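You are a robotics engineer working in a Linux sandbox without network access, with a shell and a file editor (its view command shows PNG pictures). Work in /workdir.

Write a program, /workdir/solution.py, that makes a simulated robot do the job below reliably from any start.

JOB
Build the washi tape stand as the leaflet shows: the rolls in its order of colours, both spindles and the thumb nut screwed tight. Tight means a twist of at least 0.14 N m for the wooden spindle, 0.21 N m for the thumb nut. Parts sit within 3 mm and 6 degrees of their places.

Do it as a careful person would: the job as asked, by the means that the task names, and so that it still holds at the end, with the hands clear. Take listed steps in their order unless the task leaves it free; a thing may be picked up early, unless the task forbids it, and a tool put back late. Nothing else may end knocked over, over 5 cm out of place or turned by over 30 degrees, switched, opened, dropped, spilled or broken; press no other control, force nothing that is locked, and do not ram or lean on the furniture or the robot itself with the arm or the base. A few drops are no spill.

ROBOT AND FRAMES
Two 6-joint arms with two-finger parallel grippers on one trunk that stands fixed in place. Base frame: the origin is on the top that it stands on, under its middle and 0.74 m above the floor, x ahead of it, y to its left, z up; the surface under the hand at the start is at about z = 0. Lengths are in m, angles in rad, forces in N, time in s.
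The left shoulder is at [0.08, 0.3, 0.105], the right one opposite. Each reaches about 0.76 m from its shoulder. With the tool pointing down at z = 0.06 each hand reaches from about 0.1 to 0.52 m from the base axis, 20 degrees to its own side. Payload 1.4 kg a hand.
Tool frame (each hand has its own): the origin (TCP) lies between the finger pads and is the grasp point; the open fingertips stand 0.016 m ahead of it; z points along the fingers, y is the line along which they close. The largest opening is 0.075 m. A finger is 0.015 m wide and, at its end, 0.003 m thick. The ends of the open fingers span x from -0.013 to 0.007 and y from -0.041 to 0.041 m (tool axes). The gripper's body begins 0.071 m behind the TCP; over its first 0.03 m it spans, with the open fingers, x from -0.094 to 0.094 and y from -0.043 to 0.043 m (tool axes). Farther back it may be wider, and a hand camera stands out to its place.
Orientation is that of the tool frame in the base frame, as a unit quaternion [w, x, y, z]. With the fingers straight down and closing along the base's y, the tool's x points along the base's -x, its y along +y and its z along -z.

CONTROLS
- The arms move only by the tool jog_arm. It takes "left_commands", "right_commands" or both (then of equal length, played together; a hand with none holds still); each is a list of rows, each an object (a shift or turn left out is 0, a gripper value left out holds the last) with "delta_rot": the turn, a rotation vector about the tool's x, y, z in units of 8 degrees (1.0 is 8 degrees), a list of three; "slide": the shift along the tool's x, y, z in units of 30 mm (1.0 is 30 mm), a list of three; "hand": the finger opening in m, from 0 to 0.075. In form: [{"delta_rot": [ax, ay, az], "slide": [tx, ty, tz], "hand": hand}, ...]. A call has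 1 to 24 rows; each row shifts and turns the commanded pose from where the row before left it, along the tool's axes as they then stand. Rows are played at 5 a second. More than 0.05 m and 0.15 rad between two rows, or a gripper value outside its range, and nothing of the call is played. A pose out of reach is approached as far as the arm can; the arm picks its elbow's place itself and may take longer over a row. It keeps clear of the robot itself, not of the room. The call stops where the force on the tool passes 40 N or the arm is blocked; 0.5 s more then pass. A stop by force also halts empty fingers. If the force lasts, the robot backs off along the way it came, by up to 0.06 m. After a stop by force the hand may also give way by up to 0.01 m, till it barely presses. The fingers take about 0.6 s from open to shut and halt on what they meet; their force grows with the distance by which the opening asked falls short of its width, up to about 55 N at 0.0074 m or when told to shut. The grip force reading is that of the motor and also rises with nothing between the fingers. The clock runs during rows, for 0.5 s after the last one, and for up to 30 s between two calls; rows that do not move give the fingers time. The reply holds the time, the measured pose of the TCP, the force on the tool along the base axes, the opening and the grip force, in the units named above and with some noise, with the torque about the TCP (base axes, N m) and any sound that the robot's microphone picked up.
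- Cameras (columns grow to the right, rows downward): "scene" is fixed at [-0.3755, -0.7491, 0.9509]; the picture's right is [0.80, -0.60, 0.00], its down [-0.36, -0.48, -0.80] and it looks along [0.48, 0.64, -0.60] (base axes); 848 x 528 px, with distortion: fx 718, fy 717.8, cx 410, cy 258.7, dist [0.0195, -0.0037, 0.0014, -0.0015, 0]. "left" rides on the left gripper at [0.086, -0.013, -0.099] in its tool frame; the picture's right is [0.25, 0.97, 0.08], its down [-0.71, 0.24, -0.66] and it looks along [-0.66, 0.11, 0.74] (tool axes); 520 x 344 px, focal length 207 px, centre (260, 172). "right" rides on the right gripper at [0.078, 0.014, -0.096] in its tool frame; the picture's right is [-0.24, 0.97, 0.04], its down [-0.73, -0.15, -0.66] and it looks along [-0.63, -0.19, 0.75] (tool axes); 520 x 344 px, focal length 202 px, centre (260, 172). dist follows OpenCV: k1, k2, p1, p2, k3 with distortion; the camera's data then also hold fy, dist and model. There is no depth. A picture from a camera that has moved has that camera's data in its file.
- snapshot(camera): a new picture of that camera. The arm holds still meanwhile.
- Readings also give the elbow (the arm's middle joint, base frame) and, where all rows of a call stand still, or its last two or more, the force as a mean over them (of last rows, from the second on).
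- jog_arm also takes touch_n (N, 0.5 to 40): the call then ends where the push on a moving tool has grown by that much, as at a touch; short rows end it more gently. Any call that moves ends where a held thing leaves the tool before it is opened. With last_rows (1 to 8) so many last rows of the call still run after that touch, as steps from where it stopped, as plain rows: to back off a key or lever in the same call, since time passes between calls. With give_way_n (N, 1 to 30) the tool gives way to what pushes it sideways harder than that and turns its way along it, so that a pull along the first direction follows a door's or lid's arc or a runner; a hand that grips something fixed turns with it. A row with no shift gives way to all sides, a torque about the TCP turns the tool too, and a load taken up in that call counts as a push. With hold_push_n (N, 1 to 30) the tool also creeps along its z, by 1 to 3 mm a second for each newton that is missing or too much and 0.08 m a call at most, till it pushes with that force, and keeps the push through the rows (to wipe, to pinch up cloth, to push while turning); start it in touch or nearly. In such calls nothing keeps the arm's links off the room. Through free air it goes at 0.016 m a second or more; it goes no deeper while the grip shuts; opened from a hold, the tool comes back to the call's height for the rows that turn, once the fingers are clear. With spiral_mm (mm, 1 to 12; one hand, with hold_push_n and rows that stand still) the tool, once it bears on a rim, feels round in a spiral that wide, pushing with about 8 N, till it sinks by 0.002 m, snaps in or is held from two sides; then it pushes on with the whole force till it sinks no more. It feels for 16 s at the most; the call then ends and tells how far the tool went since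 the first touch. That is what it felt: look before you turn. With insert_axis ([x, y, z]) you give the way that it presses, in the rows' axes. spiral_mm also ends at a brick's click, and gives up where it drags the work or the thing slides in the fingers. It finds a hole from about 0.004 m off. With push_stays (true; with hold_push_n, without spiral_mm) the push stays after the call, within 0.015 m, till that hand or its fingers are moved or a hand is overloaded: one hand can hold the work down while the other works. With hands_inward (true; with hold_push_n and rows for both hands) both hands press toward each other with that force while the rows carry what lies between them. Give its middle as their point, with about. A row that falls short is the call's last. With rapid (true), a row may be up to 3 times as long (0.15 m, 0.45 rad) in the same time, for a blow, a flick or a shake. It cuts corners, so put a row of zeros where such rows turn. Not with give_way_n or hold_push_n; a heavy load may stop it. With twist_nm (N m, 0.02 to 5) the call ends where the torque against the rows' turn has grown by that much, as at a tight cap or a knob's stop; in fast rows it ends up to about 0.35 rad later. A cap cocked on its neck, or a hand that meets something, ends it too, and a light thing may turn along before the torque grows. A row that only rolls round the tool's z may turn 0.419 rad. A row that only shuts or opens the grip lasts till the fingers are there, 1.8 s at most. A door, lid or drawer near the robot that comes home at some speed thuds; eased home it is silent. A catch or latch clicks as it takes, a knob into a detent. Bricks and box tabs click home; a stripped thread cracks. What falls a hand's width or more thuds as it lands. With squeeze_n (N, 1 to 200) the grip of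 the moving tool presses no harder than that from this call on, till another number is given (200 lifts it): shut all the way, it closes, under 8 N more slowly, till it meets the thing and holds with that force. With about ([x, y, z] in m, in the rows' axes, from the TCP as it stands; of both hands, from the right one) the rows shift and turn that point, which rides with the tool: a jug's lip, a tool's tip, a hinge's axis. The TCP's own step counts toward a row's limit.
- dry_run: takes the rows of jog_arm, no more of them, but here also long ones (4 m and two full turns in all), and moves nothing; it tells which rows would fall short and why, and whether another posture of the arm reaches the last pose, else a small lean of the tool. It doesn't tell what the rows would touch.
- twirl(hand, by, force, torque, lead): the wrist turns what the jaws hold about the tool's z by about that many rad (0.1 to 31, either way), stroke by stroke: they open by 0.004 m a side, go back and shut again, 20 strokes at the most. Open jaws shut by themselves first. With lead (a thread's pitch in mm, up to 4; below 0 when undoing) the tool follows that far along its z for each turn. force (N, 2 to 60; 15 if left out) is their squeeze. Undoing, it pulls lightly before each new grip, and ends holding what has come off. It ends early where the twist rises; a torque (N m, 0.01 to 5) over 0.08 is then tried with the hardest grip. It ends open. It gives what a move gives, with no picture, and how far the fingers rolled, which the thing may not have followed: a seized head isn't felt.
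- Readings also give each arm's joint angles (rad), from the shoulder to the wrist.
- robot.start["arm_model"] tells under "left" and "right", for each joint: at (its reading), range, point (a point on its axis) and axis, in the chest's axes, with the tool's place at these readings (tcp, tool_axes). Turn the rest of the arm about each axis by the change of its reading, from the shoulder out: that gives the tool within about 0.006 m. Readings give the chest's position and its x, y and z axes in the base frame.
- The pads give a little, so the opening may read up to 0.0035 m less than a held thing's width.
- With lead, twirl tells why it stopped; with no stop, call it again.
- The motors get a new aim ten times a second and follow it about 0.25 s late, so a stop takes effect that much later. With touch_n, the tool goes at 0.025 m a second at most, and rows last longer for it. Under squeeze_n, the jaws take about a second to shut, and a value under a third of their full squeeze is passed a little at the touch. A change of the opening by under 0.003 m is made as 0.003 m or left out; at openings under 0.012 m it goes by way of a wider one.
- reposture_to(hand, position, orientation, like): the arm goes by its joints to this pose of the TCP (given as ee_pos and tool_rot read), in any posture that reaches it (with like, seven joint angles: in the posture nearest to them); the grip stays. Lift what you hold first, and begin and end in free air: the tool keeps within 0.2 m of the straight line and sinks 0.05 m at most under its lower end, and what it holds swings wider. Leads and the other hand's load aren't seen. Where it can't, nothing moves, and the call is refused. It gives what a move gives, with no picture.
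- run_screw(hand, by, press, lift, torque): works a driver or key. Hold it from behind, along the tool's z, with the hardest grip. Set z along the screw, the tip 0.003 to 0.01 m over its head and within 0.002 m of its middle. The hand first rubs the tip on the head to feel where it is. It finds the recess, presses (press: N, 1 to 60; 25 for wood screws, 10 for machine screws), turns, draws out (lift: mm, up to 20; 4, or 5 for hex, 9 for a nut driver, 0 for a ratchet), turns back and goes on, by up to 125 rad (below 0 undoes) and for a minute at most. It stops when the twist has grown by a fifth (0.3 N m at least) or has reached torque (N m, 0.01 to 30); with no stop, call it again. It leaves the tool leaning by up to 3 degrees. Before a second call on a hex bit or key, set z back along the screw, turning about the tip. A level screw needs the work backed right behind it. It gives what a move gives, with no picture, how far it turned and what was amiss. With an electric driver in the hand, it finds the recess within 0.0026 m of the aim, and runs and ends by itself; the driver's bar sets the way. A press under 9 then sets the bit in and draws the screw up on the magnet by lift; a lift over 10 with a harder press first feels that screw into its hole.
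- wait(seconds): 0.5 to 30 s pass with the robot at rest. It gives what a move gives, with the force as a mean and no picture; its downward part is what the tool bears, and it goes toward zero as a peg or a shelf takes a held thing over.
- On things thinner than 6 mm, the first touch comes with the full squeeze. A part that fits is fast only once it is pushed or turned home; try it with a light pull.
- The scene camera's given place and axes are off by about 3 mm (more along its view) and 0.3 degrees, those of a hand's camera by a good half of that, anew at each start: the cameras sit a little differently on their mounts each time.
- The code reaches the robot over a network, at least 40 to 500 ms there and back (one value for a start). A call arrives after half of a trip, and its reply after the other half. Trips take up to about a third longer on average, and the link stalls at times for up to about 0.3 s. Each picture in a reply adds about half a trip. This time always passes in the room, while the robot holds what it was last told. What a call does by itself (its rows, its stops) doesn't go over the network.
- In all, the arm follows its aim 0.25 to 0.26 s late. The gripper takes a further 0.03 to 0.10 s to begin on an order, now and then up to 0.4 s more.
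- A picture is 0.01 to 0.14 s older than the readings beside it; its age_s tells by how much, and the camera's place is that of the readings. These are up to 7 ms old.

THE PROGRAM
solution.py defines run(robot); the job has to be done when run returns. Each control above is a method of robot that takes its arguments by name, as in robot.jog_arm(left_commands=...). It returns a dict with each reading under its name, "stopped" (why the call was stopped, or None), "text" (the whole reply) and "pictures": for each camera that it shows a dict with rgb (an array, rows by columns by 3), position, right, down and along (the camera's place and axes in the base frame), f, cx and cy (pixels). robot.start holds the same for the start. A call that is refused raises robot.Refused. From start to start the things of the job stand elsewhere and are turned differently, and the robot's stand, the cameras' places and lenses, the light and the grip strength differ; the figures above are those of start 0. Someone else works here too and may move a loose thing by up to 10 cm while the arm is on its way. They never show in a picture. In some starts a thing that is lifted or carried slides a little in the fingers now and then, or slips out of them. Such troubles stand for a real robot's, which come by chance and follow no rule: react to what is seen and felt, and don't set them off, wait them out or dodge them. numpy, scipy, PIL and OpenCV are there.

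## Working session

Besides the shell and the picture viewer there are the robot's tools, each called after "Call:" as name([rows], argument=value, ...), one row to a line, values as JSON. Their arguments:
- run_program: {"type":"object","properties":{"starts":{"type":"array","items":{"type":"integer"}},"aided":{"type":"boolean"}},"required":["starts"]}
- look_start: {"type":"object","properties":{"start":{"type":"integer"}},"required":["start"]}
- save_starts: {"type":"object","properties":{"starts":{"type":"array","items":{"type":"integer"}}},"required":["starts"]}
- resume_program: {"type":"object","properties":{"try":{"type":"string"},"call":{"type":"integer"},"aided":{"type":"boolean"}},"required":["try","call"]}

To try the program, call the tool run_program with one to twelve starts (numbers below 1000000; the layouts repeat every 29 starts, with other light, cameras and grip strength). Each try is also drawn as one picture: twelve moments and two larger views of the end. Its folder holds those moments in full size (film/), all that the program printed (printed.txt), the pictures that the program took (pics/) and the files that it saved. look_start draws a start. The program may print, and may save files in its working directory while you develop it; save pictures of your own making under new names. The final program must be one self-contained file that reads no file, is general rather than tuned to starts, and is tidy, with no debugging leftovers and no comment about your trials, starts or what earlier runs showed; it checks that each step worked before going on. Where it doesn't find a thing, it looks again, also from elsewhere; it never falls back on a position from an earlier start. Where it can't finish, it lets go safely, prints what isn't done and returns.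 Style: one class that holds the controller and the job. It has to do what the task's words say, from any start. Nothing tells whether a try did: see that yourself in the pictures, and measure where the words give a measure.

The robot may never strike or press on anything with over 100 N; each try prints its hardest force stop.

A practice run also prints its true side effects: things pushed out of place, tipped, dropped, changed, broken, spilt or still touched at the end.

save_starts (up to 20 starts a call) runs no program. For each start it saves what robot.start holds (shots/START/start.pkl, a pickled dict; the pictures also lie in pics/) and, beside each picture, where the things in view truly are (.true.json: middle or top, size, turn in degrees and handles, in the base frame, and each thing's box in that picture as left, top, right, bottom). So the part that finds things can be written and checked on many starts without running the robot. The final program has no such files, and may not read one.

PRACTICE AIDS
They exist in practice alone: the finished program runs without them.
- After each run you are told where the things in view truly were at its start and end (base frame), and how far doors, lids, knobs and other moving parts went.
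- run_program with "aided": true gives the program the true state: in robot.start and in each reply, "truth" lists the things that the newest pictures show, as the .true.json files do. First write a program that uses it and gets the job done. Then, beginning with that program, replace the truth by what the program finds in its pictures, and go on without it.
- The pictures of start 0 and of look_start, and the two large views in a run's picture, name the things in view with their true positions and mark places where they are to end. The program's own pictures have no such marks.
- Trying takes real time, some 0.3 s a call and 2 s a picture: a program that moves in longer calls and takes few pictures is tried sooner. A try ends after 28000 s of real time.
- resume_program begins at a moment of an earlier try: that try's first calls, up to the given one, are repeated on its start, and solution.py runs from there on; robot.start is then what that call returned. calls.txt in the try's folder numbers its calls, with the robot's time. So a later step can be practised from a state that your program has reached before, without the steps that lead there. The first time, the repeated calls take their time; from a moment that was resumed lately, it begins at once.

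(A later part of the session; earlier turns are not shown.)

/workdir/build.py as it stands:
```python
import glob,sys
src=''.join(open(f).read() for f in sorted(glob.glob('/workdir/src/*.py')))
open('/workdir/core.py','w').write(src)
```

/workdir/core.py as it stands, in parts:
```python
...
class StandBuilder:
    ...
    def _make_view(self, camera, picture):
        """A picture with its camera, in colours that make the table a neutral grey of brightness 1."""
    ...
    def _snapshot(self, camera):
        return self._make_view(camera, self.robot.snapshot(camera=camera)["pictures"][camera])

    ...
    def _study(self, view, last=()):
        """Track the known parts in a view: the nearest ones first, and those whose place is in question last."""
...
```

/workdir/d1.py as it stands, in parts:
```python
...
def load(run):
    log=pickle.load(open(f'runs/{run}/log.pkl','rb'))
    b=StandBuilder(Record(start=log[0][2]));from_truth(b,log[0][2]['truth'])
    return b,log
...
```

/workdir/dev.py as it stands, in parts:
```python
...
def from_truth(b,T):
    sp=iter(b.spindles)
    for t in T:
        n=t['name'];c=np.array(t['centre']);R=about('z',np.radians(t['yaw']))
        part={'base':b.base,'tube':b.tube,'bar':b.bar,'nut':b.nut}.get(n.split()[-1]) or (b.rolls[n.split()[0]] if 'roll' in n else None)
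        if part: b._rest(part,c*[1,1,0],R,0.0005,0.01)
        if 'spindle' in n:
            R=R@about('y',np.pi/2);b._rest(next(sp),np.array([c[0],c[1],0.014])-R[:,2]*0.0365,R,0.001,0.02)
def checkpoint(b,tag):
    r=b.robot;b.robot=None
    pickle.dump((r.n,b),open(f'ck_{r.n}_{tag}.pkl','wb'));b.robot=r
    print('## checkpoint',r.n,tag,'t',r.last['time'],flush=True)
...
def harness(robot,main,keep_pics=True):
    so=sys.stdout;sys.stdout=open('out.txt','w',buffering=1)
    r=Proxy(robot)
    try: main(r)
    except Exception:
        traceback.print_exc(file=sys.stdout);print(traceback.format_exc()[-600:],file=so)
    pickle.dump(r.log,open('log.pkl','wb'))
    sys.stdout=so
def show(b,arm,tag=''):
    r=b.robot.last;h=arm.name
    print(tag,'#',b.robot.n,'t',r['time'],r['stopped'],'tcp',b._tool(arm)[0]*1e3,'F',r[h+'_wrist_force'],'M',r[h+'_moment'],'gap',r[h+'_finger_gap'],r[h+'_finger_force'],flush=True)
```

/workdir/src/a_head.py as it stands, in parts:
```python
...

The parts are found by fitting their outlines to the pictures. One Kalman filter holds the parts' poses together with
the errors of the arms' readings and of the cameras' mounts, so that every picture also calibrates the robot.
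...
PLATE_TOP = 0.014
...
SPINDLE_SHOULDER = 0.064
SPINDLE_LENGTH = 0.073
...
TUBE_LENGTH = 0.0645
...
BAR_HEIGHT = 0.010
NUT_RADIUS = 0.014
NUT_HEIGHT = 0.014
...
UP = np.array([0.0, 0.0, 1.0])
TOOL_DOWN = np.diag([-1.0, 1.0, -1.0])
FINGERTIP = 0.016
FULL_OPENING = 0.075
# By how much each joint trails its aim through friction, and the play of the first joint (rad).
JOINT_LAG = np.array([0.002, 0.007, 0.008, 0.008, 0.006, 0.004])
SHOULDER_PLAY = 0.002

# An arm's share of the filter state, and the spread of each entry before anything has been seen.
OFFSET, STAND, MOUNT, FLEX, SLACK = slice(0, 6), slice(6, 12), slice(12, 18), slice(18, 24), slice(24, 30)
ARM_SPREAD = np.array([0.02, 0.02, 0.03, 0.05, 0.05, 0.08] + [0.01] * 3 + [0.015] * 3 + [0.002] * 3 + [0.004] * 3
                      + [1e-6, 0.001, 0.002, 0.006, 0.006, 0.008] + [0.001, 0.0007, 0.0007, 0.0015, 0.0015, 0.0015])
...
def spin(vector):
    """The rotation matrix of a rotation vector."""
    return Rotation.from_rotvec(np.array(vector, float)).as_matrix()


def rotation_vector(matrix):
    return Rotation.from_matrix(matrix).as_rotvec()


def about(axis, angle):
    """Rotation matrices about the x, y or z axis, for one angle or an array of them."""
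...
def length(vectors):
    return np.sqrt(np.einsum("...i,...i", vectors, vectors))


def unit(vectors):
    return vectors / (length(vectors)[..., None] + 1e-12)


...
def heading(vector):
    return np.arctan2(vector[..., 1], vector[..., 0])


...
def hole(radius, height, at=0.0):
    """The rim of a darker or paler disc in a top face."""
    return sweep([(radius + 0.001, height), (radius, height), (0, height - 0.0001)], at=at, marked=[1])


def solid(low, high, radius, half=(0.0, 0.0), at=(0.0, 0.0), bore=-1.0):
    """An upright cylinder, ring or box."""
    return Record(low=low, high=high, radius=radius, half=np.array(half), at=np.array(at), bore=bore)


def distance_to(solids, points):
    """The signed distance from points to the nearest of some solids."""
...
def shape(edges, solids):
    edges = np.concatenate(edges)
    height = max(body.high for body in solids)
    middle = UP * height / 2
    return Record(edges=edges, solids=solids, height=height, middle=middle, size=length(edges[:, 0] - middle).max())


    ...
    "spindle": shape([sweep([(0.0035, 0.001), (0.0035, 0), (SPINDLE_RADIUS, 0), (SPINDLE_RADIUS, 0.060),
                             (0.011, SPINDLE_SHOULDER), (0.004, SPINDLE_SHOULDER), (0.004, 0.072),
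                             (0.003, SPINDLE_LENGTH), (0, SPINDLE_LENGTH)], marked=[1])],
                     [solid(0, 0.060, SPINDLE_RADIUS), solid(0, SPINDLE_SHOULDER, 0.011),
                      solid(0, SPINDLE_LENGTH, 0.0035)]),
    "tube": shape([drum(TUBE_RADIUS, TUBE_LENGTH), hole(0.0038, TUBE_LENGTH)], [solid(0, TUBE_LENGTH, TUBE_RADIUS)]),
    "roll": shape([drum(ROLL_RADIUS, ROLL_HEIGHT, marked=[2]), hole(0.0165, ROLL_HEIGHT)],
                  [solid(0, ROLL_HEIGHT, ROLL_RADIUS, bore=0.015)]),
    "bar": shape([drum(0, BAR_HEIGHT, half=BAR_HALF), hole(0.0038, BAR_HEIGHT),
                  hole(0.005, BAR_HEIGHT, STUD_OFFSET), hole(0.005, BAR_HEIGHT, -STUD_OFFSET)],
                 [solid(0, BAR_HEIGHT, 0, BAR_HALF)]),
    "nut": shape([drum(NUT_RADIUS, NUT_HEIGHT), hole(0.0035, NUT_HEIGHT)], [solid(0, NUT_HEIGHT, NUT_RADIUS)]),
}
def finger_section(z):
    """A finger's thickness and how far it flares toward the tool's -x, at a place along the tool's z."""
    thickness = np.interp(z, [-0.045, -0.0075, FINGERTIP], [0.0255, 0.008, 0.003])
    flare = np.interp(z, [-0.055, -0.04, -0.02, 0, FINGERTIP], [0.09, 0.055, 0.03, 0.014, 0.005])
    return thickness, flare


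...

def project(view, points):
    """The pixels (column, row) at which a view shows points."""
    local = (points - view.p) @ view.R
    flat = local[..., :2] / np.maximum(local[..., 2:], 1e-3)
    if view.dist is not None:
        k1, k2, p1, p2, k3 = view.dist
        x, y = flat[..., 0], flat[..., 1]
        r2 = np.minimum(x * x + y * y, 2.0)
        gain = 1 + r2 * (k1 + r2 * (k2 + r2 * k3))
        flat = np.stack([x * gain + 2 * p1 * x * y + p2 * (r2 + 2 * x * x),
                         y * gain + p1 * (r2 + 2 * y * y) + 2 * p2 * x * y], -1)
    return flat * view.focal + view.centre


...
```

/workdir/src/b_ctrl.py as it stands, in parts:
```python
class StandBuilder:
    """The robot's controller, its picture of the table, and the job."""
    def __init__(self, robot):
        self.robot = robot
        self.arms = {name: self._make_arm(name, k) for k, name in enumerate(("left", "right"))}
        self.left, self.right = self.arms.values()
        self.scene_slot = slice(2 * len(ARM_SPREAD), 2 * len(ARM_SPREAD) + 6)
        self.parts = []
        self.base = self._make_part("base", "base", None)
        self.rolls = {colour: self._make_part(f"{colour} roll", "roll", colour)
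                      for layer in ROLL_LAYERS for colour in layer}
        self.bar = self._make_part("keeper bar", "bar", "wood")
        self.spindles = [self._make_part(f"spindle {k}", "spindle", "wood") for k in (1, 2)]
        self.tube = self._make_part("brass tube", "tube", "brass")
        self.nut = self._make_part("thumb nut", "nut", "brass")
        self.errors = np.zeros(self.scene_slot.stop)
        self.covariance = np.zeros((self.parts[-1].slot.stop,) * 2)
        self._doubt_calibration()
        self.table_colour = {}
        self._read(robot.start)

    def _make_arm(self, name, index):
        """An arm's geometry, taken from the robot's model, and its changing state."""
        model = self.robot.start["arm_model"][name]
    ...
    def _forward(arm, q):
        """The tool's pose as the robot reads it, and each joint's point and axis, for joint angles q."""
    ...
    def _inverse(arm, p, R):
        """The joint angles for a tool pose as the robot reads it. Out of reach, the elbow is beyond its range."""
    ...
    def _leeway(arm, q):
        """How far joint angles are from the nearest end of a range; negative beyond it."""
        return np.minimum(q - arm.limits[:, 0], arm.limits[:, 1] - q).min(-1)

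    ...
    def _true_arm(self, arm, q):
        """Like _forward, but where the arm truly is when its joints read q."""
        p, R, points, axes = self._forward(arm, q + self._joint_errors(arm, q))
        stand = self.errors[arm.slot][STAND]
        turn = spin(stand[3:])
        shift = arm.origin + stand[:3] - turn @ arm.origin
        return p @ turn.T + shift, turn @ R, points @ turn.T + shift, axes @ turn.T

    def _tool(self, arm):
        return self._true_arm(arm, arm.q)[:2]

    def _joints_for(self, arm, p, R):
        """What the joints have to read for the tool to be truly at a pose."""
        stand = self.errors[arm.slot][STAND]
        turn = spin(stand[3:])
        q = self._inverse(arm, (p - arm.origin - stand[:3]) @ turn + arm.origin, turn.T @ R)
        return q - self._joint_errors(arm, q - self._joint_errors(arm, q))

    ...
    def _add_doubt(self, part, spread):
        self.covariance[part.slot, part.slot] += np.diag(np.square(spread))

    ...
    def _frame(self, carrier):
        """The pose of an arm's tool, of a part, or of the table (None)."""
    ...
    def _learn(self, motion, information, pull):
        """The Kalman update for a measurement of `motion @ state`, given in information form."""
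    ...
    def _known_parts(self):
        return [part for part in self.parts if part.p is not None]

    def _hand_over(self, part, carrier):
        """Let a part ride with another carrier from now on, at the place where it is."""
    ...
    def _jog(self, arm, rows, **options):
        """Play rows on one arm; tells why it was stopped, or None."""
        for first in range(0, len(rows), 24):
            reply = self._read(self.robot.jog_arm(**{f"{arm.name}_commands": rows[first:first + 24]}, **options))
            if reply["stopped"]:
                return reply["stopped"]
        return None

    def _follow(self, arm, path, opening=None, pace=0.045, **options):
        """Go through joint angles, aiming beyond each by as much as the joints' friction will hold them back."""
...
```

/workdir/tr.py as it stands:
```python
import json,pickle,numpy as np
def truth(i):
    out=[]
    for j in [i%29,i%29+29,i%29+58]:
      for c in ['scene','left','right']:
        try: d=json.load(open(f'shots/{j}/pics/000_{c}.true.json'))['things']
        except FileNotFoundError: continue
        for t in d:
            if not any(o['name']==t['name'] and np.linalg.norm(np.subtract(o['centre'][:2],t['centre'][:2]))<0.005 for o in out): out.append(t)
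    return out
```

Call:
run_program(starts=[4], aided=true)

```text
start 4: the program ran to its end; ended at 58 s after 49 calls; force stops 0; side effects: none; picture: runs/007_start4/film.png
truly, at the start (base frame, m): iron stand base middle [0.347, 0.172, 0.049], turned -94.0 degrees; brass tube middle [0.218, 0.248, 0.031], turned -50.0 degrees; red dotty washi roll middle [0.166, 0.341, 0.006], turned 44.0 degrees; orange dotty washi roll middle [0.468, 0.283, 0.006], turned 30.0 degrees; yellow dotty washi roll middle [0.427, 0.11, 0.006], turned 102.0 degrees; green dotty washi roll middle [0.436, 0.201, 0.006], turned -41.0 degrees; teal dotty washi roll middle [0.224, 0.362, 0.006], turned 131.0 degrees; blue dotty washi roll middle [0.255, 0.008, 0.006], turned 159.0 degrees; purple dotty washi roll middle [0.306, -0.057, 0.006], turned -53.0 degrees; pink dotty washi roll middle [0.159, 0.459, 0.006], turned 9.0 degrees; keeper bar middle [0.345, 0.379, 0.004], turned -171.0 degrees; wooden spindle middle [0.144, 0.23, 0.013], turned -158.0 degrees; wooden spindle middle [0.198, 0.111, 0.013], turned 101.0 degrees; thumb nut middle [0.153, 0.03, 0.006], turned 22.0 degrees; starry backing board middle [0.366, -0.355, 0.014], turned -97.0 degrees; brass press cap middle [0.334, -0.24, 0.005], turned 100.0 degrees
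truly, at the end (base frame, m): iron stand base middle [0.347, 0.172, 0.049], turned -94.0 degrees; brass tube middle [0.218, 0.248, 0.031], turned -50.0 degrees; red dotty washi roll middle [0.166, 0.341, 0.006], turned 44.0 degrees; orange dotty washi roll middle [0.468, 0.283, 0.006], turned 30.0 degrees; yellow dotty washi roll middle [0.427, 0.11, 0.006], turned 102.0 degrees; green dotty washi roll middle [0.436, 0.201, 0.006], turned -41.0 degrees; teal dotty washi roll middle [0.224, 0.362, 0.006], turned 131.0 degrees; blue dotty washi roll middle [0.255, 0.008, 0.006], turned 159.0 degrees; purple dotty washi roll middle [0.306, -0.057, 0.006], turned -53.0 degrees; pink dotty washi roll middle [0.159, 0.459, 0.006], turned 9.0 degrees; keeper bar middle [0.345, 0.379, 0.004], turned -171.0 degrees; wooden spindle middle [0.144, 0.23, 0.013], turned -158.0 degrees; wooden spindle middle [0.198, 0.111, 0.013], turned 101.0 degrees; thumb nut middle [0.153, 0.03, 0.006], turned 22.0 degrees; starry backing board middle [0.366, -0.355, 0.014], turned -97.0 degrees; brass press cap middle [0.334, -0.24, 0.005], turned 100.0 degrees
```

```bash
cd /workdir && python3 - <<'EOF'
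import re
for l in open('runs/007_start4/out.txt'):
    l=re.sub(r'-?\d+\.\d*(e[+-]\d+)?',lambda m:'%.1f'%float(m.group()) if abs(float(m.group()))<30 else '%d'%float(m.group()),l.split(' F ')[0]);print(re.sub(r' +',' ',l).strip().replace('.0',''))
EOF
```

```text
big t 2.6 asked [ 200 -210 67 -162 -365 -888] err [-0.8 10.3 2.5 6.6 0.4 -1.3] mm [-1.2 0.7 -4.6 ] lag [ 2 -7 8 -8 -6 -4]
fix t 3.5 asked [ 0.8 -10.3 -2.5 -6.6 -0.4 1.3] err [ 0.1 -3 -0 -4.4 -1.7 4.5] mm [ 0.6 -0.6 1.3 ] lag [ 1.9 -7 -8 -8 -6 4 ]
fix t 4.3 asked [-0.1 3 0 4.4 1.7 -4.5] err [-1.8 -1.6 -4.8 4.1 0.2 -3.2] mm [0.2 0.8 1.8 ] lag [ 1.9 7 -8 8 6 -4 ]
down t 5.2 asked [ 1.8 -10 99 -86 -0.2 3.2] err [ 0.9 3.6 -1.1 2.8 1.9 -1.1] mm [-0.2 0.1 -1.1 ] lag [ 2 -7 8 -8 6 4]
fix t 6.1 asked [-0.9 -3.6 1.1 -2.8 -1.9 1.1] err [-1.4 -1.8 4.5 -3.3 -5.3 -2.3] mm [-0.2 -0.2 -0.4 ] lag [-2 -7 8 -8 -6 4]
smal t 6.9 asked [-0.4 4 4.7 -7.4 4.8 0.5] err [ 1.6 -4.7 3.4 -3.9 4 5.8] mm [-0.2 -0 0.7 ] lag [-2 11.7 8 -8 6 4 ]
smal t 7.8 asked [-2.9 1.3 12.7 -8.3 -4.4 -7.1] err [-0.8 -1.3 -5.8 5.6 -3.3 -1.9] mm [-0.1 -0.2 2 ] lag [-2 13 8 -8 -6 -4 ]

big t 10.8 asked [ 50 -442 320 197 533 1477] err [ 3.1 -2.8 2 -8.3 4.5 -3] mm [ 1.4 -0.2 0.2 ] lag [ 2 -7 8 8 6 4]
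fix t 11.7 asked [-3.1 2.8 -2 8.3 -4.5 3] err [-0 -3.3 2.5 -4.3 -1.7 0.9 ] mm [ 0.3 -0.4 0.1 ] lag [ -2 10.3 -10.5 8 -6 4 ]
fix t 12.6 asked [ 0 3.3 -2.5 4.3 1.7 -0.9 ] err [ 1 -3.8 3.5 -2.4 3.8 -0.5] mm [-0.2 0.5 -0.1 ] lag [ -2 14.1 -10.5 8 6 -4 ]
down t 13.6 asked [ -1 -9 86 -74 -3.8 0.5] err [-2.6 -2.9 -2.9 10 -5.7 5.4] mm [-1.9 -0.1 1.2 ] lag [-2 -7 8 -8 -6 4]
fix t 14.4 asked [ 2.6 2.9 2.9 -10 5.7 -5.4] err [-0.2 0 1.3 2.1 -2 -4.9] mm [-0.9 0.1 -0.4 ] lag [ 2 7 8 -8 6 -4]
smal t 15.3 asked [ 1.7 -3.9 13.5 -12.8 2.4 6.4 ] err [ 0.8 -0.6 0.3 -3.3 2 -0.5 ] mm [ 0.7 -0 0.1 ] lag [ 2 -7 8 -8 6 4]
smal t 16.2 asked [-2.9 -3.2 14.5 -8 -2.4 -1.5] err [-2.3 -0.7 -1.4 2 -0.2 -1.2] mm [-0.1 0.6 0.5 ] lag [-2 -7 8 -8 -6 -4]

big t 19.6 asked [ 461 348 -423 192 -233 -1254 ] err [-0.2 -0.8 0.9 -4.8 3.5 1.1] mm [ 1.1 -0.1 -0 ] lag [ 2 7 -8 8 -6 -4]
fix t 20.4 asked [ 0.2 0.8 -0.9 4.8 -3.5 -1.1] err [ 1.6 0.9 -0 2.4 1.2 -3] mm [-0.4 0.2 -0.2 ] lag [ 2 7 -8 8 -6 -4]
fix t 21.3 asked [-1.6 -0.9 0 -2.4 -1.2 3] err [ 0.5 -0.4 -1.8 -4.9 1.9 6.3] mm [ 1 -0.9 0.5 ] lag [-2 -7 -8 -8 -7.9 4 ]
down t 22.1 asked [ -0.5 -10.8 94 -76 -1.9 -6.3] err [ 0.8 4.1 3.5 3.6 -1 -1.2] mm [-1.3 0.7 -1.9 ] lag [-2.8 -7 8 -8 -7.9 -4 ]
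fix t 23 asked [-0.8 -4.1 -3.5 -3.6 1 1.2] err [-0.5 -1.4 1.2 -0.6 3.4 0.6] mm [0.3 0.7 0.1 ] lag [-2.8 -7 -8 -8 6 4 ]
smal t 23.9 asked [ 1.2 0.9 11.2 -11.5 -3.3 0.1] err [ 0.5 1 -2.4 2.4 -2.7 0.6 ] mm [-0.4 -0.5 0.3 ] lag [ 2 7 8 -8 -6 3.4]
smal t 24.8 asked [ -5.8 -0.7 13.9 -13.9 2.1 -5.9] err [ 2.4 -0.5 2.3 1.3 -0.7 -0.6] mm [-1.1 -0.1 -0.4 ] lag [-2 -7 8 -8 6 -4]

big t 27.8 asked [-878 224 -377 114 94 757] err [-0.9 -4.7 1.2 -5 -8.8 -5.5] mm [ 0.8 -0.8 1.2 ] lag [-2 7 -8 8 6 4]
fix t 28.7 asked [ 0.9 4.7 -1.2 5 8.8 5.5] err [ 2.3 -2.3 -1.2 -3.2 0.3 5] mm [ 1 -0.8 1 ] lag [ 2 7 -8 8 6 4]
fix t 29.5 asked [-2.3 2.3 1.2 3.2 -0.3 -5] err [-1.8 1.3 3.9 2 0.4 3] mm [-1.2 0.3 -1.3 ] lag [-2 7 8 8 5.6 -4 ]
down t 30 asked [ 1.8 -17.3 97 -87 -0.4 -3] err [ 1.2 12.8 -3.6 8 0.7 -0.2] mm [-0.6 -0.4 -3.1 ] lag [ 2 -7 8 -8 4.9 -4 ]
fix t 31 asked [ -1.2 -12.8 3.6 -8 -0.7 0.2] err [ 1.1 0.2 2.2 -1.3 0.1 -0.1] mm [-0.1 -0.4 -0.6 ] lag [-3.1 -7 8 -8 -6.2 -3.9]
smal t 32 asked [ -1.6 -0.9 10.7 -11 -0.2 -0.4] err [-0.3 0.9 -6.9 3.2 -0.1 0.4] mm [0.7 0.2 1.4 ] lag [-3.1 -7.9 8 -8 -6.1 -4.4]
smal t 33 asked [ 4.4 5.4 10.7 -13.2 0.6 3.6] err [-0 -5.1 7 -4.8 3.8 -1.5] mm [-0.6 0.6 -0.1 ] lag [ 2 12.1 8 -8 6 4 ]

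big t 36 asked [ 403 -261 199 48 -299 -1154] err [ 1.6 -7.3 -0.9 -3.4 9.4 7.7] mm [0.5 0.9 2.2 ] lag [ 2 -7 8 8 -6 -4]
fix t 36 asked [-1.6 7.3 0.9 3.4 -9.4 -7.7] err [ 1 -2.2 3 2.5 -1.2 -4.3] mm [-1.2 -0.1 -0.2 ] lag [-3 7 8 8 -6 -4 ]
fix t 37 asked [-1 2.2 -3 -2.5 1.2 4.3] err [-2.9 -1.4 -0.8 0.9 -1 -0.3] mm [0.1 0.7 0.6 ] lag [-3 8.4 -8 -8 7 4 ]
down t 38 asked [ 2.9 -9.5 92 -81 1 0.3] err [ 1.6 2.6 2.3 0.5 -1.9 -1.2] mm [-0.7 -0.6 -1.3 ] lag [ 2 -7 8 -8 8.9 5.2]
fix t 39 asked [-1.6 -2.6 -2.3 -0.5 1.9 1.2] err [-0.7 -3.6 -1.1 -1.9 -0.4 2.6] mm [ 0.5 -0 1.3 ] lag [-2 -7 -8 -8 8.9 5.2]
smal t 40 asked [ 4 -1.7 18.4 -11.2 0.9 0.8] err [ 4.5 -1.5 4.5 -7.7 3.5 4.4 ] mm [ 0.4 -0.9 -0.7 ] lag [ 2 -7 8 -8 8.9 5.2]
smal t 41 asked [-1.3 0.9 8.1 -5.3 -3 -1.1] err [-3.2 3.1 -9.1 7.4 -5.5 -9.2] mm [0.8 0 1.5 ] lag [-2 7 17.1 -8 -6 -4 ]

big t 44 asked [ -7.4 194 -309 207 325 1613] err [ 1.8 -0.6 -11.9 -1.5 -4.8 -5.5] mm [ 2.1 -1.7 2.9 ] lag [-2 7 -8 8 6 4]
fix t 45 asked [-1.8 0.6 11.9 1.5 4.8 5.5] err [-1.1 1.6 3.6 2.2 -0.5 1.7] mm [-1 0.4 -1.2 ] lag [-2 7 8 8 6 4]
fix t 46 asked [ 1.1 -1.6 -3.6 -2.2 0.5 -1.7] err [ 0.2 0.7 0.7 -2.5 5.2 0.7] mm [ 0.7 0.6 -0.5 ] lag [ 2 -7.7 -8 -8 6 -4.7]
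down t 47 asked [ -0.2 -13.4 95 -80 -5.2 -0.7] err [ 3.1 6.1 -2.2 2.8 -2.3 0 ] mm [-0.3 -1.3 -1.1 ] lag [ 2 -7.7 8 -8 -6 -4.7]
fix t 48 asked [-3.1 -6.1 2.2 -2.8 2.3 -0 ] err [-3.5 -8.5 9.5 -3.7 1.4 1.4] mm [-1.1 1.5 0.1 ] lag [-2 -7.7 8 -8 6 -4.7]
smal t 48 asked [ 0.4 8.6 2.3 -8.3 -1.6 -4.4] err [ 0.6 -5.8 -2.7 4.5 -2 5.6] mm [-0.8 -0.6 2.4 ] lag [-2 7 10.7 -8 -6 -4.7]
smal t 49 asked [ 1.6 6.7 13.7 -16.2 2.2 -3.4] err [-1.5 1.2 -4.9 1.1 1.3 -2.8] mm [1 0.6 0.8 ] lag [ 3.5 7 10.7 -8 6 -4.7]

big t 52 asked [ -338 -380 288 -43 -420 -1616] err [-0.9 4.8 1 -4.5 1.6 4.7] mm [ 1 0.5 -1.3 ] lag [-2 -7 10.7 -8 -6 -4.7]
fix t 53 asked [ 0.9 -4.8 -1 4.5 -1.6 -4.7] err [ 1.9 3 0.4 -0.9 0.9 -4.6] mm [ 0.5 -0.2 -0.8 ] lag [ 2 -7 -8.4 8 -6.9 -4.7]
fix t 54 asked [-1.9 -3 -0.4 0.9 -0.9 4.6] err [-2.2 -4.2 -3.9 2.6 -2.1 -0.5] mm [-0.1 0.2 2 ] lag [-2 -7 -8.4 8 -6.9 4 ]
down t 55 asked [ 2.2 -7 93 -80 2.1 0.5] err [ 3.5 3.1 2.1 -0.8 1 -0.6] mm [-0.1 -0.7 -1.3 ] lag [ 2 -7 8 -8 6 4.6]
fix t 56 asked [-3.5 -3.1 -2.1 0.8 -1 0.6] err [-1.2 -3.1 3.4 -4.8 -0.4 2.9 ] mm [ 0.2 0.2 -0.1 ] lag [-2 -7 -8 8 -6 4.6]
smal t 56 asked [ 1.7 5.3 6.8 -7.8 0.5 -2.4] err [-1.2 -1.9 1.3 -1.3 -2.9 -4.7] mm [ 0.2 -0.1 0.2 ] lag [ 3.2 7 8 -8 -6 -4 ]
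smal t 57 asked [ 2 -4 15.5 -9.8 3 5.5] err [ 0.1 2 -0.2 1.4 2.9 3.4] mm [-0.4 0.3 -0.5 ] lag [ 3.2 -7 8 -8 6 4 ]
```

```bash
cd /workdir && export OMP_NUM_THREADS=1 OPENBLAS_NUM_THREADS=1 && python3 - <<'EOF'
import re
s=open('src/a_head.py').read()
s=s.replace("NUT_RADIUS = 0.014","NUT_RADIUS = 0.0132")
s=s.replace("hole(0.0038, TUBE_LENGTH)","hole(0.003, TUBE_LENGTH)").replace("hole(0.0038, BAR_HEIGHT)","hole(0.003, BAR_HEIGHT)").replace("hole(0.005, BAR","hole(0.0043, BAR").replace("hole(0.0035, NUT_HEIGHT)","hole(0.0028, NUT_HEIGHT)")
s=s.replace("(0.011, SPINDLE_SHOULDER), (0.004, SPINDLE_SHOULDER), (0.004, 0.072),\n                             (0.003, SPINDLE_LENGTH)","(0.011, SPINDLE_SHOULDER), (0.0035, SPINDLE_SHOULDER), (0.0035, 0.0715),\n                             (0.002, SPINDLE_LENGTH)")
s=s.replace('''def project(view, points):''','''def gripper_hull(gap, side):
    """Balls that cover a gripper with its camera and wrist, as rows of (x, y, z, radius) in the tool frame."""
    balls = [(-0.044, 0, z, 0.05) for z in (-0.12, -0.16, -0.2)]
    balls += [(0.084 + u, -0.014 * side + y, -0.104 + u, 0.02) for u in (-0.03, -0.01, 0.01) for y in (-0.012, 0.012)]
    balls += [(x, y, -0.064, 0.009) for x in np.linspace(-0.088, 0.004, 9) for y in np.linspace(-0.039, 0.039, 8)]
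    for z in (FINGERTIP, 0.008, 0, -0.009, -0.018, -0.027, -0.036, -0.045, -0.054):
        thickness, flare = finger_section(z)
        across = gap / 2 + np.linspace(0, thickness, 2 + (thickness > 0.012))
        balls += [(x, y, z, 0.04 * (FINGERTIP - z)) for x in np.linspace(-flare, 0.006, int(flare / 0.009) + 2)
                  for y in np.r_[across, -across]]
    return np.array(balls)


def project(view, points):''')
open('src/a_head.py','w').write(s)
EOF
python3 - <<'EOF'
from tr import *
# smallest gaps between things
import itertools
def outline(t):
    a=np.radians(t['yaw']);R=np.array([[np.cos(a),-np.sin(a)],[np.sin(a),np.cos(a)]])
    sx,sy=t['size'][:2]
    if t['tilt']>60: sx=t['size'][2]
    if 'roll' in t['name'] or 'nut' in t['name'] or 'tube' in t['name'] or 'cap' in t['name']:
        u=np.linspace(0,6.28,30);P=np.c_[np.cos(u),np.sin(u)]*sx/2
    else:
        u=np.linspace(-1,1,20);o=np.ones(20);P=np.r_[np.c_[u,o],np.c_[u,-o],np.c_[o,u],np.c_[-o,u]]*[sx/2,sy/2]
    return P@R.T+t['centre'][:2]
for i in range(29):
    T=[t for t in truth(i) if 'leaflet' not in t['name']];O=[outline(t) for t in T]
    g=min((np.linalg.norm(O[a][:,None]-O[b],axis=2).min(),T[a]['name'][-6:],T[b]['name'][-6:]) for a,b in itertools.combinations(range(len(T)),2))
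    mine=[k for k,t in enumerate(T) if any(w in t['name'] for w in('roll','nut','tube','spindle','bar','base'))]
    B=[t for t in T if 'base' in t['name']][0]
    print(i,'gap %.3f %s %s'%g,'pole %.3f'%min(np.linalg.norm(T[k]['centre'][:2]) for k in mine),'armaxis %.3f'%min(np.linalg.norm(np.subtract(T[k]['centre'][:2],[.06,.3])) for k in mine),
      'far %.3f'%max(min(np.linalg.norm(np.subtract(T[k]['centre'][:2],[.06,.3*s])) for s in(1,-1)) for k in mine),'base',B['centre'][:2],B['yaw'],'r %.3f'%np.linalg.norm(np.subtract(B['centre'][:2],[.06,.3])),len(mine))
print([t for i in range(29) for t in truth(i) if 'leaflet' in t['name']])
EOF
```

```text
0 gap 0.015 d base pindle pole 0.166 armaxis 0.125 far 0.460 base [0.383, 0.088] -91.0 r 0.386 14
1 gap 0.015 i roll i roll pole 0.149 armaxis 0.092 far 0.431 base [0.32, 0.066] 91.0 r 0.350 14
2 gap 0.016 i roll i roll pole 0.116 armaxis 0.221 far 0.487 base [0.355, 0.038] 67.0 r 0.395 14
3 gap 0.018 pindle pindle pole 0.197 armaxis 0.163 far 0.481 base [0.315, 0.083] -72.0 r 0.335 14
4 gap 0.018 i roll i roll pole 0.156 armaxis 0.109 far 0.413 base [0.347, 0.172] -94.0 r 0.314 14
5 gap 0.022 d base s tube pole 0.107 armaxis 0.139 far 0.520 base [0.353, 0.099] -78.0 r 0.355 14
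6 gap 0.017 d base i roll pole 0.123 armaxis 0.105 far 0.372 base [0.236, 0.112] -91.0 r 0.258 14
7 gap 0.016 d base i roll pole 0.122 armaxis 0.110 far 0.495 base [0.305, 0.164] 18.0 r 0.280 14
8 gap 0.014 i roll i roll pole 0.110 armaxis 0.108 far 0.433 base [0.33, 0.302] -80.0 r 0.270 14
9 gap 0.022 i roll er bar pole 0.126 armaxis 0.107 far 0.490 base [0.393, 0.187] -66.0 r 0.352 14
10 gap 0.014 i roll er bar pole 0.134 armaxis 0.248 far 0.441 base [0.346, 0.083] -84.0 r 0.359 14
11 gap 0.012 i roll pindle pole 0.129 armaxis 0.227 far 0.483 base [0.348, 0.204] 88.0 r 0.304 13
12 gap 0.016 pindle mb nut pole 0.285 armaxis 0.195 far 0.483 base [0.344, 0.345] -84.0 r 0.288 14
13 gap 0.018 i roll i roll pole 0.219 armaxis 0.110 far 0.470 base [0.284, 0.071] 176.0 r 0.320 14
14 gap 0.008 ss cap  board pole 0.160 armaxis 0.093 far 0.483 base [0.352, 0.241] 35.0 r 0.298 14
15 gap 0.022 d base i roll pole 0.270 armaxis 0.137 far 0.559 base [0.352, 0.358] -112.0 r 0.298 13
16 gap 0.030 d base er bar pole 0.196 armaxis 0.188 far 0.481 base [0.357, 0.054] -101.0 r 0.386 14
17 gap 0.028 d base i roll pole 0.204 armaxis 0.149 far 0.437 base [0.31, 0.231] -78.0 r 0.259 14
18 gap 0.023 i roll pindle pole 0.111 armaxis 0.137 far 0.485 base [0.394, 0.044] -78.0 r 0.421 14
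19 gap 0.018 d base pindle pole 0.159 armaxis 0.098 far 0.402 base [0.306, 0.095] -93.0 r 0.320 14
20 gap 0.034 i roll mb nut pole 0.115 armaxis 0.153 far 0.457 base [0.267, 0.048] 173.0 r 0.326 14
21 gap 0.016 pindle mb nut pole 0.224 armaxis 0.125 far 0.506 base [0.22, 0.041] 2.0 r 0.304 14
22 gap 0.020 i roll er bar pole 0.260 armaxis 0.143 far 0.540 base [0.435, 0.019] 177.0 r 0.469 14
23 gap 0.018 i roll mb nut pole 0.149 armaxis 0.159 far 0.400 base [0.294, 0.046] 171.0 r 0.345 14
24 gap 0.020 i roll pindle pole 0.276 armaxis 0.086 far 0.451 base [0.314, 0.346] -68.0 r 0.258 14
25 gap 0.016 i roll pindle pole 0.206 armaxis 0.203 far 0.477 base [0.316, 0.116] -14.0 r 0.315 14
26 gap 0.016 s tube i roll pole 0.144 armaxis 0.113 far 0.432 base [0.307, 0.067] -87.0 r 0.340 14
27 gap 0.027 d base i roll pole 0.157 armaxis 0.130 far 0.452 base [0.301, 0.318] -70.0 r 0.242 13
28 gap 0.022 i roll i roll pole 0.239 armaxis 0.142 far 0.444 base [0.231, 0.062] -10.0 r 0.293 13
[{'name': 'shaker plaque leaflet', 'centre': [0.571, -0.3, 0.127], 'size': [0.42, 0.193, 0.265], 'yaw': -94.0, 'tilt': 0, 'foot_top_z': [-0.006, 0.259], 'box': [404, -8, 585, 92]}, {'name': 'shaker plaque leaflet', 'centre': [0.556, -0.328, 0.13], 'size': [0.42, 0.193, 0.265], 'yaw': -94.0, 'tilt': 0, 'foot_top_z': [-0.003, 0.262], 'box': [718, 221, 862, 542]}]
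```

```bash
cd /workdir && export OMP_NUM_THREADS=1 OPENBLAS_NUM_THREADS=1 && python3 - <<'EOF'
s=open('src/a_head.py').read()
s=s.replace('''FULL_OPENING = 0.075
''','''FULL_OPENING = 0.075
# The point between the pads, in the tool frame, that is put on a part's axis.
PINCH = np.array([-0.001, 0.0, 0.009])
# For each kind of part: its width in the jaws, how high up it is pinched, and how hard (N).
GRIPS = {"spindle": Record(width=0.028, height=0.050, squeeze=30), "tube": Record(width=0.014, height=0.040, squeeze=30),
         "roll": Record(width=0.044, height=0.0105, squeeze=18), "bar": Record(width=0.028, height=0.0085, squeeze=40),
         "nut": Record(width=0.0265, height=0.0095, squeeze=30)}
''')
open('src/a_head.py','w').write(s)
s=open('src/b_ctrl.py').read()
s=s.replace('''        self.table_colour = {}
''','''        self.table_colour = {}
        self.fixtures = [solid(0, 0.6, 0.056)] + [body for arm in self.arms.values() for body in (
            solid(0, 0.13, 0.038, at=arm.origin[:2]), solid(0, 0.022, 0, (0.036, 0.1), arm.origin[:2]))]
        self.wall = 0.5
''')
open('src/b_ctrl.py','w').write(s)
EOF
cat > src/e_move.py <<'EOF'
    # ---------------------------------------------------------------- moving

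    def _clearance(self, arm, q, gap, spare=(), load=None):
        """For rows of joint angles, how far the gripper and its load keep from the table and from everything else."""
        balls = gripper_hull(gap, arm.side)
        if load:
            points = load.shape.edges[::len(load.shape.edges) // 60 | 1, 0] @ load.R.T + load.p
            balls = np.r_[balls, np.c_[points, np.zeros(len(points))]]
        p, R = self._true_arm(arm, q)[:2]
        points, radii = p[:, None] + balls[:, :3] @ R.transpose(0, 2, 1), balls[:, 3]
        nearest = (self.wall - points[..., 0]) * np.cos(0.47) + points[..., 2] * np.sin(0.47)
        near = points[..., 0] < 0.17
        nearest[near] = np.minimum(nearest[near], distance_to(self.fixtures, points[near]))
        for part in self._known_parts():
            if part is not load and not any(part is other for other in spare):
                origin, axes = self._frame(part)
                near = length(points - origin - axes @ part.shape.middle) < part.shape.size + radii + 0.025
                nearest[near] = np.minimum(nearest[near], distance_to(part.shape.solids, (points[near] - origin) @ axes))
        return (points[..., 2] - radii).min(1), np.minimum((nearest - radii).min(1), 0.025)

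    def _raised(self, arm, q, rise):
        """A posture above another, with the tool leaning outward where the wrist can bend no farther."""
        p, R = self._forward(arm, q)[:2]
        radial = (p - arm.origin) * [1, 1, 0]
        inward = unit(radial) * np.clip(4 * (length(radial) - 0.25), -0.3, 1)
        return np.clip(self._inverse(arm, p + rise * (UP - inward), R), *(arm.limits + [0.03, -0.03]).T) if rise else q

    def _route(self, arm, start, goal, gap):
        """The lowest way between two postures that keeps clear of things, and by how much it does."""
        ends = self._forward(arm, np.array([start, goal]))[0]
        best = None
        rises = (0, 0.03, 0.07, 0.12, 0.18)
        for up, down in sorted(((a, b) for a in rises for b in rises), key=sum):
            path = [start, self._raised(arm, start, up), self._raised(arm, goal, down), goal]
            way = np.concatenate([np.linspace(a, b, int(np.abs(b - a) @ [16, 16, 12, 8, 8, 4]) + 2)[1:]
                                  for a, b in zip(path, path[1:])])
            wanted = np.minimum(0.2 * length(self._forward(arm, way)[0][:, None] - ends).min(1) - 0.001, 0.02)
            margin = (np.minimum(*self._clearance(arm, way, gap, load=arm.held)) - wanted).min()
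            if best is None or margin > best[1] + 0.002:
                best = [q for q, last in zip(path[1:], path) if q is not last], margin
            if best[1] > -0.002:
                break
        return best

    def _travel(self, arm, goal, opening=None):
        gap = arm.gap if opening is None else max(opening, arm.gap)
        return self._follow(arm, self._route(arm, arm.q, goal, gap)[0], opening)

    def _glide(self, arm, p, R, **options):
        """Take the tool to a pose along a straight line."""
        start, axes = self._tool(arm)
        turn = rotation_vector(R @ axes.T)
        shares = np.linspace(0, 1, int(length(p - start) / 0.015) + 2)[1:]
        return self._follow(arm, [self._joints_for(arm, start + share * (p - start), spin(share * turn) @ axes)
                                  for share in shares], **options)

    def _grip(self, arm, opening, **options):
        return self._jog(arm, [{"hand": float(opening)}], **options)

    # ---------------------------------------------------------------- grasping

    @staticmethod
    def _holds(part, tilts):
        """A part's poses in the tool frame when it is pinched with the tool tilted against its axis."""
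        R = (about("y", np.array(tilts)) @ TOOL_DOWN).transpose(0, 2, 1)
        return PINCH - GRIPS[part.kind].height * R[..., 2], R

    def _reaches(self, arm, part, holds, p, R, rises):
        """How an arm can have a part at a pose, and at some heights above it.

        For each hold and each turn about the part's own axis it gives the tool's pose and a cost, which is infinite
        where the arm cannot reach or would run into something.
        """
        turns = about("z", np.linspace(0, 2 * np.pi, 2 if part.kind == "bar" else 24, endpoint=False))
        tool_R = R @ turns @ holds[1].transpose(0, 2, 1)[:, None]
        tool_p = p - (tool_R @ holds[0][:, None, :, None])[..., 0]
        q = self._joints_for(arm, tool_p + np.array(rises)[:, None, None, None] * UP, tool_R)
        leeway = self._leeway(arm, q).min(0)
        cost = np.full(leeway.shape, np.inf)
        ok = (leeway > 0.03) & (tool_R[..., 2, 2] < -0.3) & (np.abs(tool_R[..., 2, 1]) < 0.14)
        if ok.any():
            floor, room = self._clearance(arm, q[0][ok], GRIPS[part.kind].width + 0.014, spare=[part])
            cost[ok] = (np.where((floor > -0.001) & (room > 0.001), 0, np.inf) + 0.004 / (np.abs(room) + 0.001)
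                        + 0.02 / leeway[ok] + 4 * (1 + tool_R[ok][:, 2, 2]) + 0.1 * np.abs(q[0][ok][:, 5]))
        return Record(p=tool_p, R=tool_R, cost=cost)

    def _tool_for(self, arm, p, R, like):
        """The tool pose that puts the held part at a pose, turned about the part's axis to be nearest to `like`."""
        part = arm.held
        x = R.T @ like @ part.R[:, 0]
        turn = np.round(heading(x) / np.pi) * np.pi if part.kind == "bar" else heading(x)
        tool_R = R @ about("z", turn) @ part.R.T
        return p - tool_R @ part.p, tool_R

    def _seize(self, arm, part):
        """Shut the jaws on a part. Tells whether they hold it; if so, they have centred it between them."""
        grip = GRIPS[part.kind]
        self._grip(arm, 0, squeeze_n=grip.squeeze)
        if not -0.006 < arm.gap - grip.width < 0.002:
            return False
        arm.held = part
        self._hand_over(part, arm)
        self._add_doubt(part, [0.0005, 0.005, 0.0005, 0.05, 0.01, 0.05])
        self._centre_in_jaws(part)
        return True

    def _centre_in_jaws(self, part):
        lever = GRIPS[part.kind].height * part.R[:, 2]
        lines = [part.R[:, 2], part.R[:, 0]][:2 if part.kind == "bar" else 1]
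        across = np.eye(3)[1]
        slopes = np.array([np.r_[across, np.cross(lever, across)]] + [np.r_[0, 0, 0, np.cross(line, across)] for line in lines])
        errors = np.array([part.p + lever] + lines)[:, 1]
        weights = np.array([0.0003, 0.006, 0.006][:len(errors)]) ** -2
        self._learn(slopes @ np.eye(len(self.covariance))[part.slot], np.diag(weights), -weights * errors)

    def _let_go(self, arm, carrier=None):
        part, arm.held = arm.held, None
        self._hand_over(part, carrier)
        self._grip(arm, GRIPS[part.kind].width + 0.012)

EOF
python3 build.py
cat >> dev.py <<'EOF'
def view_pose(b,arm,az,r,z,tilt,roll=0):
    p=arm.origin*[1,1,0]+[r*np.cos(az),r*np.sin(az),z]
    return np.clip(b._inverse(arm,p,about('z',az)@about('y',-tilt)@about('z',roll)@TOOL_DOWN),*(arm.limits+[.03,-.03]).T)
def look(b,arm,tag=''):
    v=b._study(b._snapshot(arm.name),[arm.held] if arm.held else [])
    print('  look',tag,'#',b.robot.n,sum(x==True for x in v.seen.values()),'missed',[n for n,x in v.seen.items() if x==False],
       ('held',v.seen.get(arm.held.name),arm.held.p*1e3,arm.held.R[:,2]*57.3,'sd',np.sqrt(np.diag(b.covariance)[arm.held.slot])*1e3) if arm.held else '')
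    return v
def boot(r):
    b=StandBuilder(r);from_truth(b,r.start['truth'])
    b._study(b._make_view('left',r.start['pictures']['left']))
    b._follow(b.right,[view_pose(b,b.right,-0.5,0.25,0.25,0.6)])
    for az,roll in ((0,0.6),(-0.5,-0.6),(-0.9,0.0),(-0.4,1.3)):
        b._travel(b.left,view_pose(b,b.left,az,0.27,0.19,0.3,roll));look(b,b.left)
    return b
def best(reach):
    i=np.unravel_index(np.argmin(reach.cost),reach.cost.shape);print('  best',i,reach.cost[i]);return reach.p[i],reach.R[i]
def pick(b,arm,part,tilt,rise=0.05):
    p,R=best(b._reaches(arm,part,b._holds(part,[tilt]),*b._frame(part),(0,rise)))
    off=p-b._frame(part)[0]
    b._travel(arm,b._joints_for(arm,p+rise*UP,R),GRIPS[part.kind].width+0.014);look(b,arm)
    b._glide(arm,b._frame(part)[0]+off+0.003*UP,R);look(b,arm)
    for k in range(4):
        p=b._frame(part)[0]+off;e=(b._tool(arm)[0]-p);print('  err',e@R*1e3)
        if length(e)<0.001: break
        b._glide(arm,p,R)
    ok=b._seize(arm,part);show(b,arm,'seized %s'%ok)
    b._glide(arm,p+rise*UP,R);look(b,arm)
def put(b,arm,p,R,like,tol=0.0006,n=5,tag=''):
    for k in range(n):
        b._glide(arm,*b._tool_for(arm,p,R,like))
        P,A=b._frame(arm.held);e=P-p
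        print('  put',tag,'#',b.robot.n,'err',e*1e3,'tilt',A[:2,2]*57.3,'F',arm.force)
        if length(e[:2])<tol: break
def tr(r,name):
    for t in r.truth or []:
        if name in t['name']: print('  truth',t['name'],t['centre'],t['yaw'],t['tilt'],t['foot_top_z'])
EOF
cat > solution.py <<'EOF'
import sys; sys.path.insert(0,'/workdir')
from dev import *
def main(r):
    b=boot(r);arm=b.left
    checkpoint(b,'boot')
    pick(b,arm,b.tube,-0.45)
    seat=lambda x,z:b._frame(b.base)[0]+b._frame(b.base)[1]@[x,0,z]
    part=b.tube
    p,R=best(b._reaches(arm,part,(part.p[None],part.R[None]),seat(0,PLATE_TOP+0.005),np.eye(3),(0,0.092)))
    b._travel(arm,b._joints_for(arm,p+0.092*UP,R));look(b,arm)
    for z in (0.106,0.103): put(b,arm,seat(0,z),np.eye(3),R,tag=z);look(b,arm)
    checkpoint(b,'tube')
    for z in (0.099,0.095,0.090,0.08):
        put(b,arm,seat(0,z),np.eye(3),R,n=1,tag=z);look(b,arm)
        if b._frame(part)[0][2]>z+0.007: break
    else:
        for z in (0.06,0.04,0.02,0.014,0.01):
            put(b,arm,seat(0,z),np.eye(3),R,n=1,tag=z)
        look(b,arm);b._let_go(arm,b.base);b._glide(arm,b._tool(arm)[0]+0.07*UP,R);look(b,arm)
    tr(r,'tube');tr(r,'base')
def run(robot): harness(robot,main)
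EOF
python3 - <<'EOF'
from dev import *
s=pickle.load(open('runs/007_start4/log.pkl','rb'))[0][2]
b=StandBuilder(Record(start=s));from_truth(b,s['truth']);print(b.left.tool,b.left.limits.T)
t=time.time()
for tilt in (-0.45,0,0.45): best(b._reaches(b.left,b.tube,b._holds(b.tube,[tilt]),b.base.p+UP*0.019,np.eye(3),(0,0.092)))
print(time.time()-t);t=time.time()
print(b._route(b.left,b.left.q,view_pose(b,b.left,-0.9,0.27,0.19,0.3),0.075),time.time()-t)
EOF
```

```text
[0.04 0.   0.17] [[-2.58 -1.54  0.03 -1.54  0.03 -2.06]
 [ 3.02  2.06  3.05  1.54  3.11  2.06]]
  best (np.int64(0), np.int64(22)) 0.8280475010278165
  best (np.int64(0), np.int64(5)) 0.8385820339087855
  best (np.int64(0), np.int64(6)) 1.0027042826974093
0.013017654418945312
([array([ 0.9 , -0.09,  1.64,  1.29,  1.57,  0.  ])], np.float64(0.005000000000000001)) 0.005923748016357422
```

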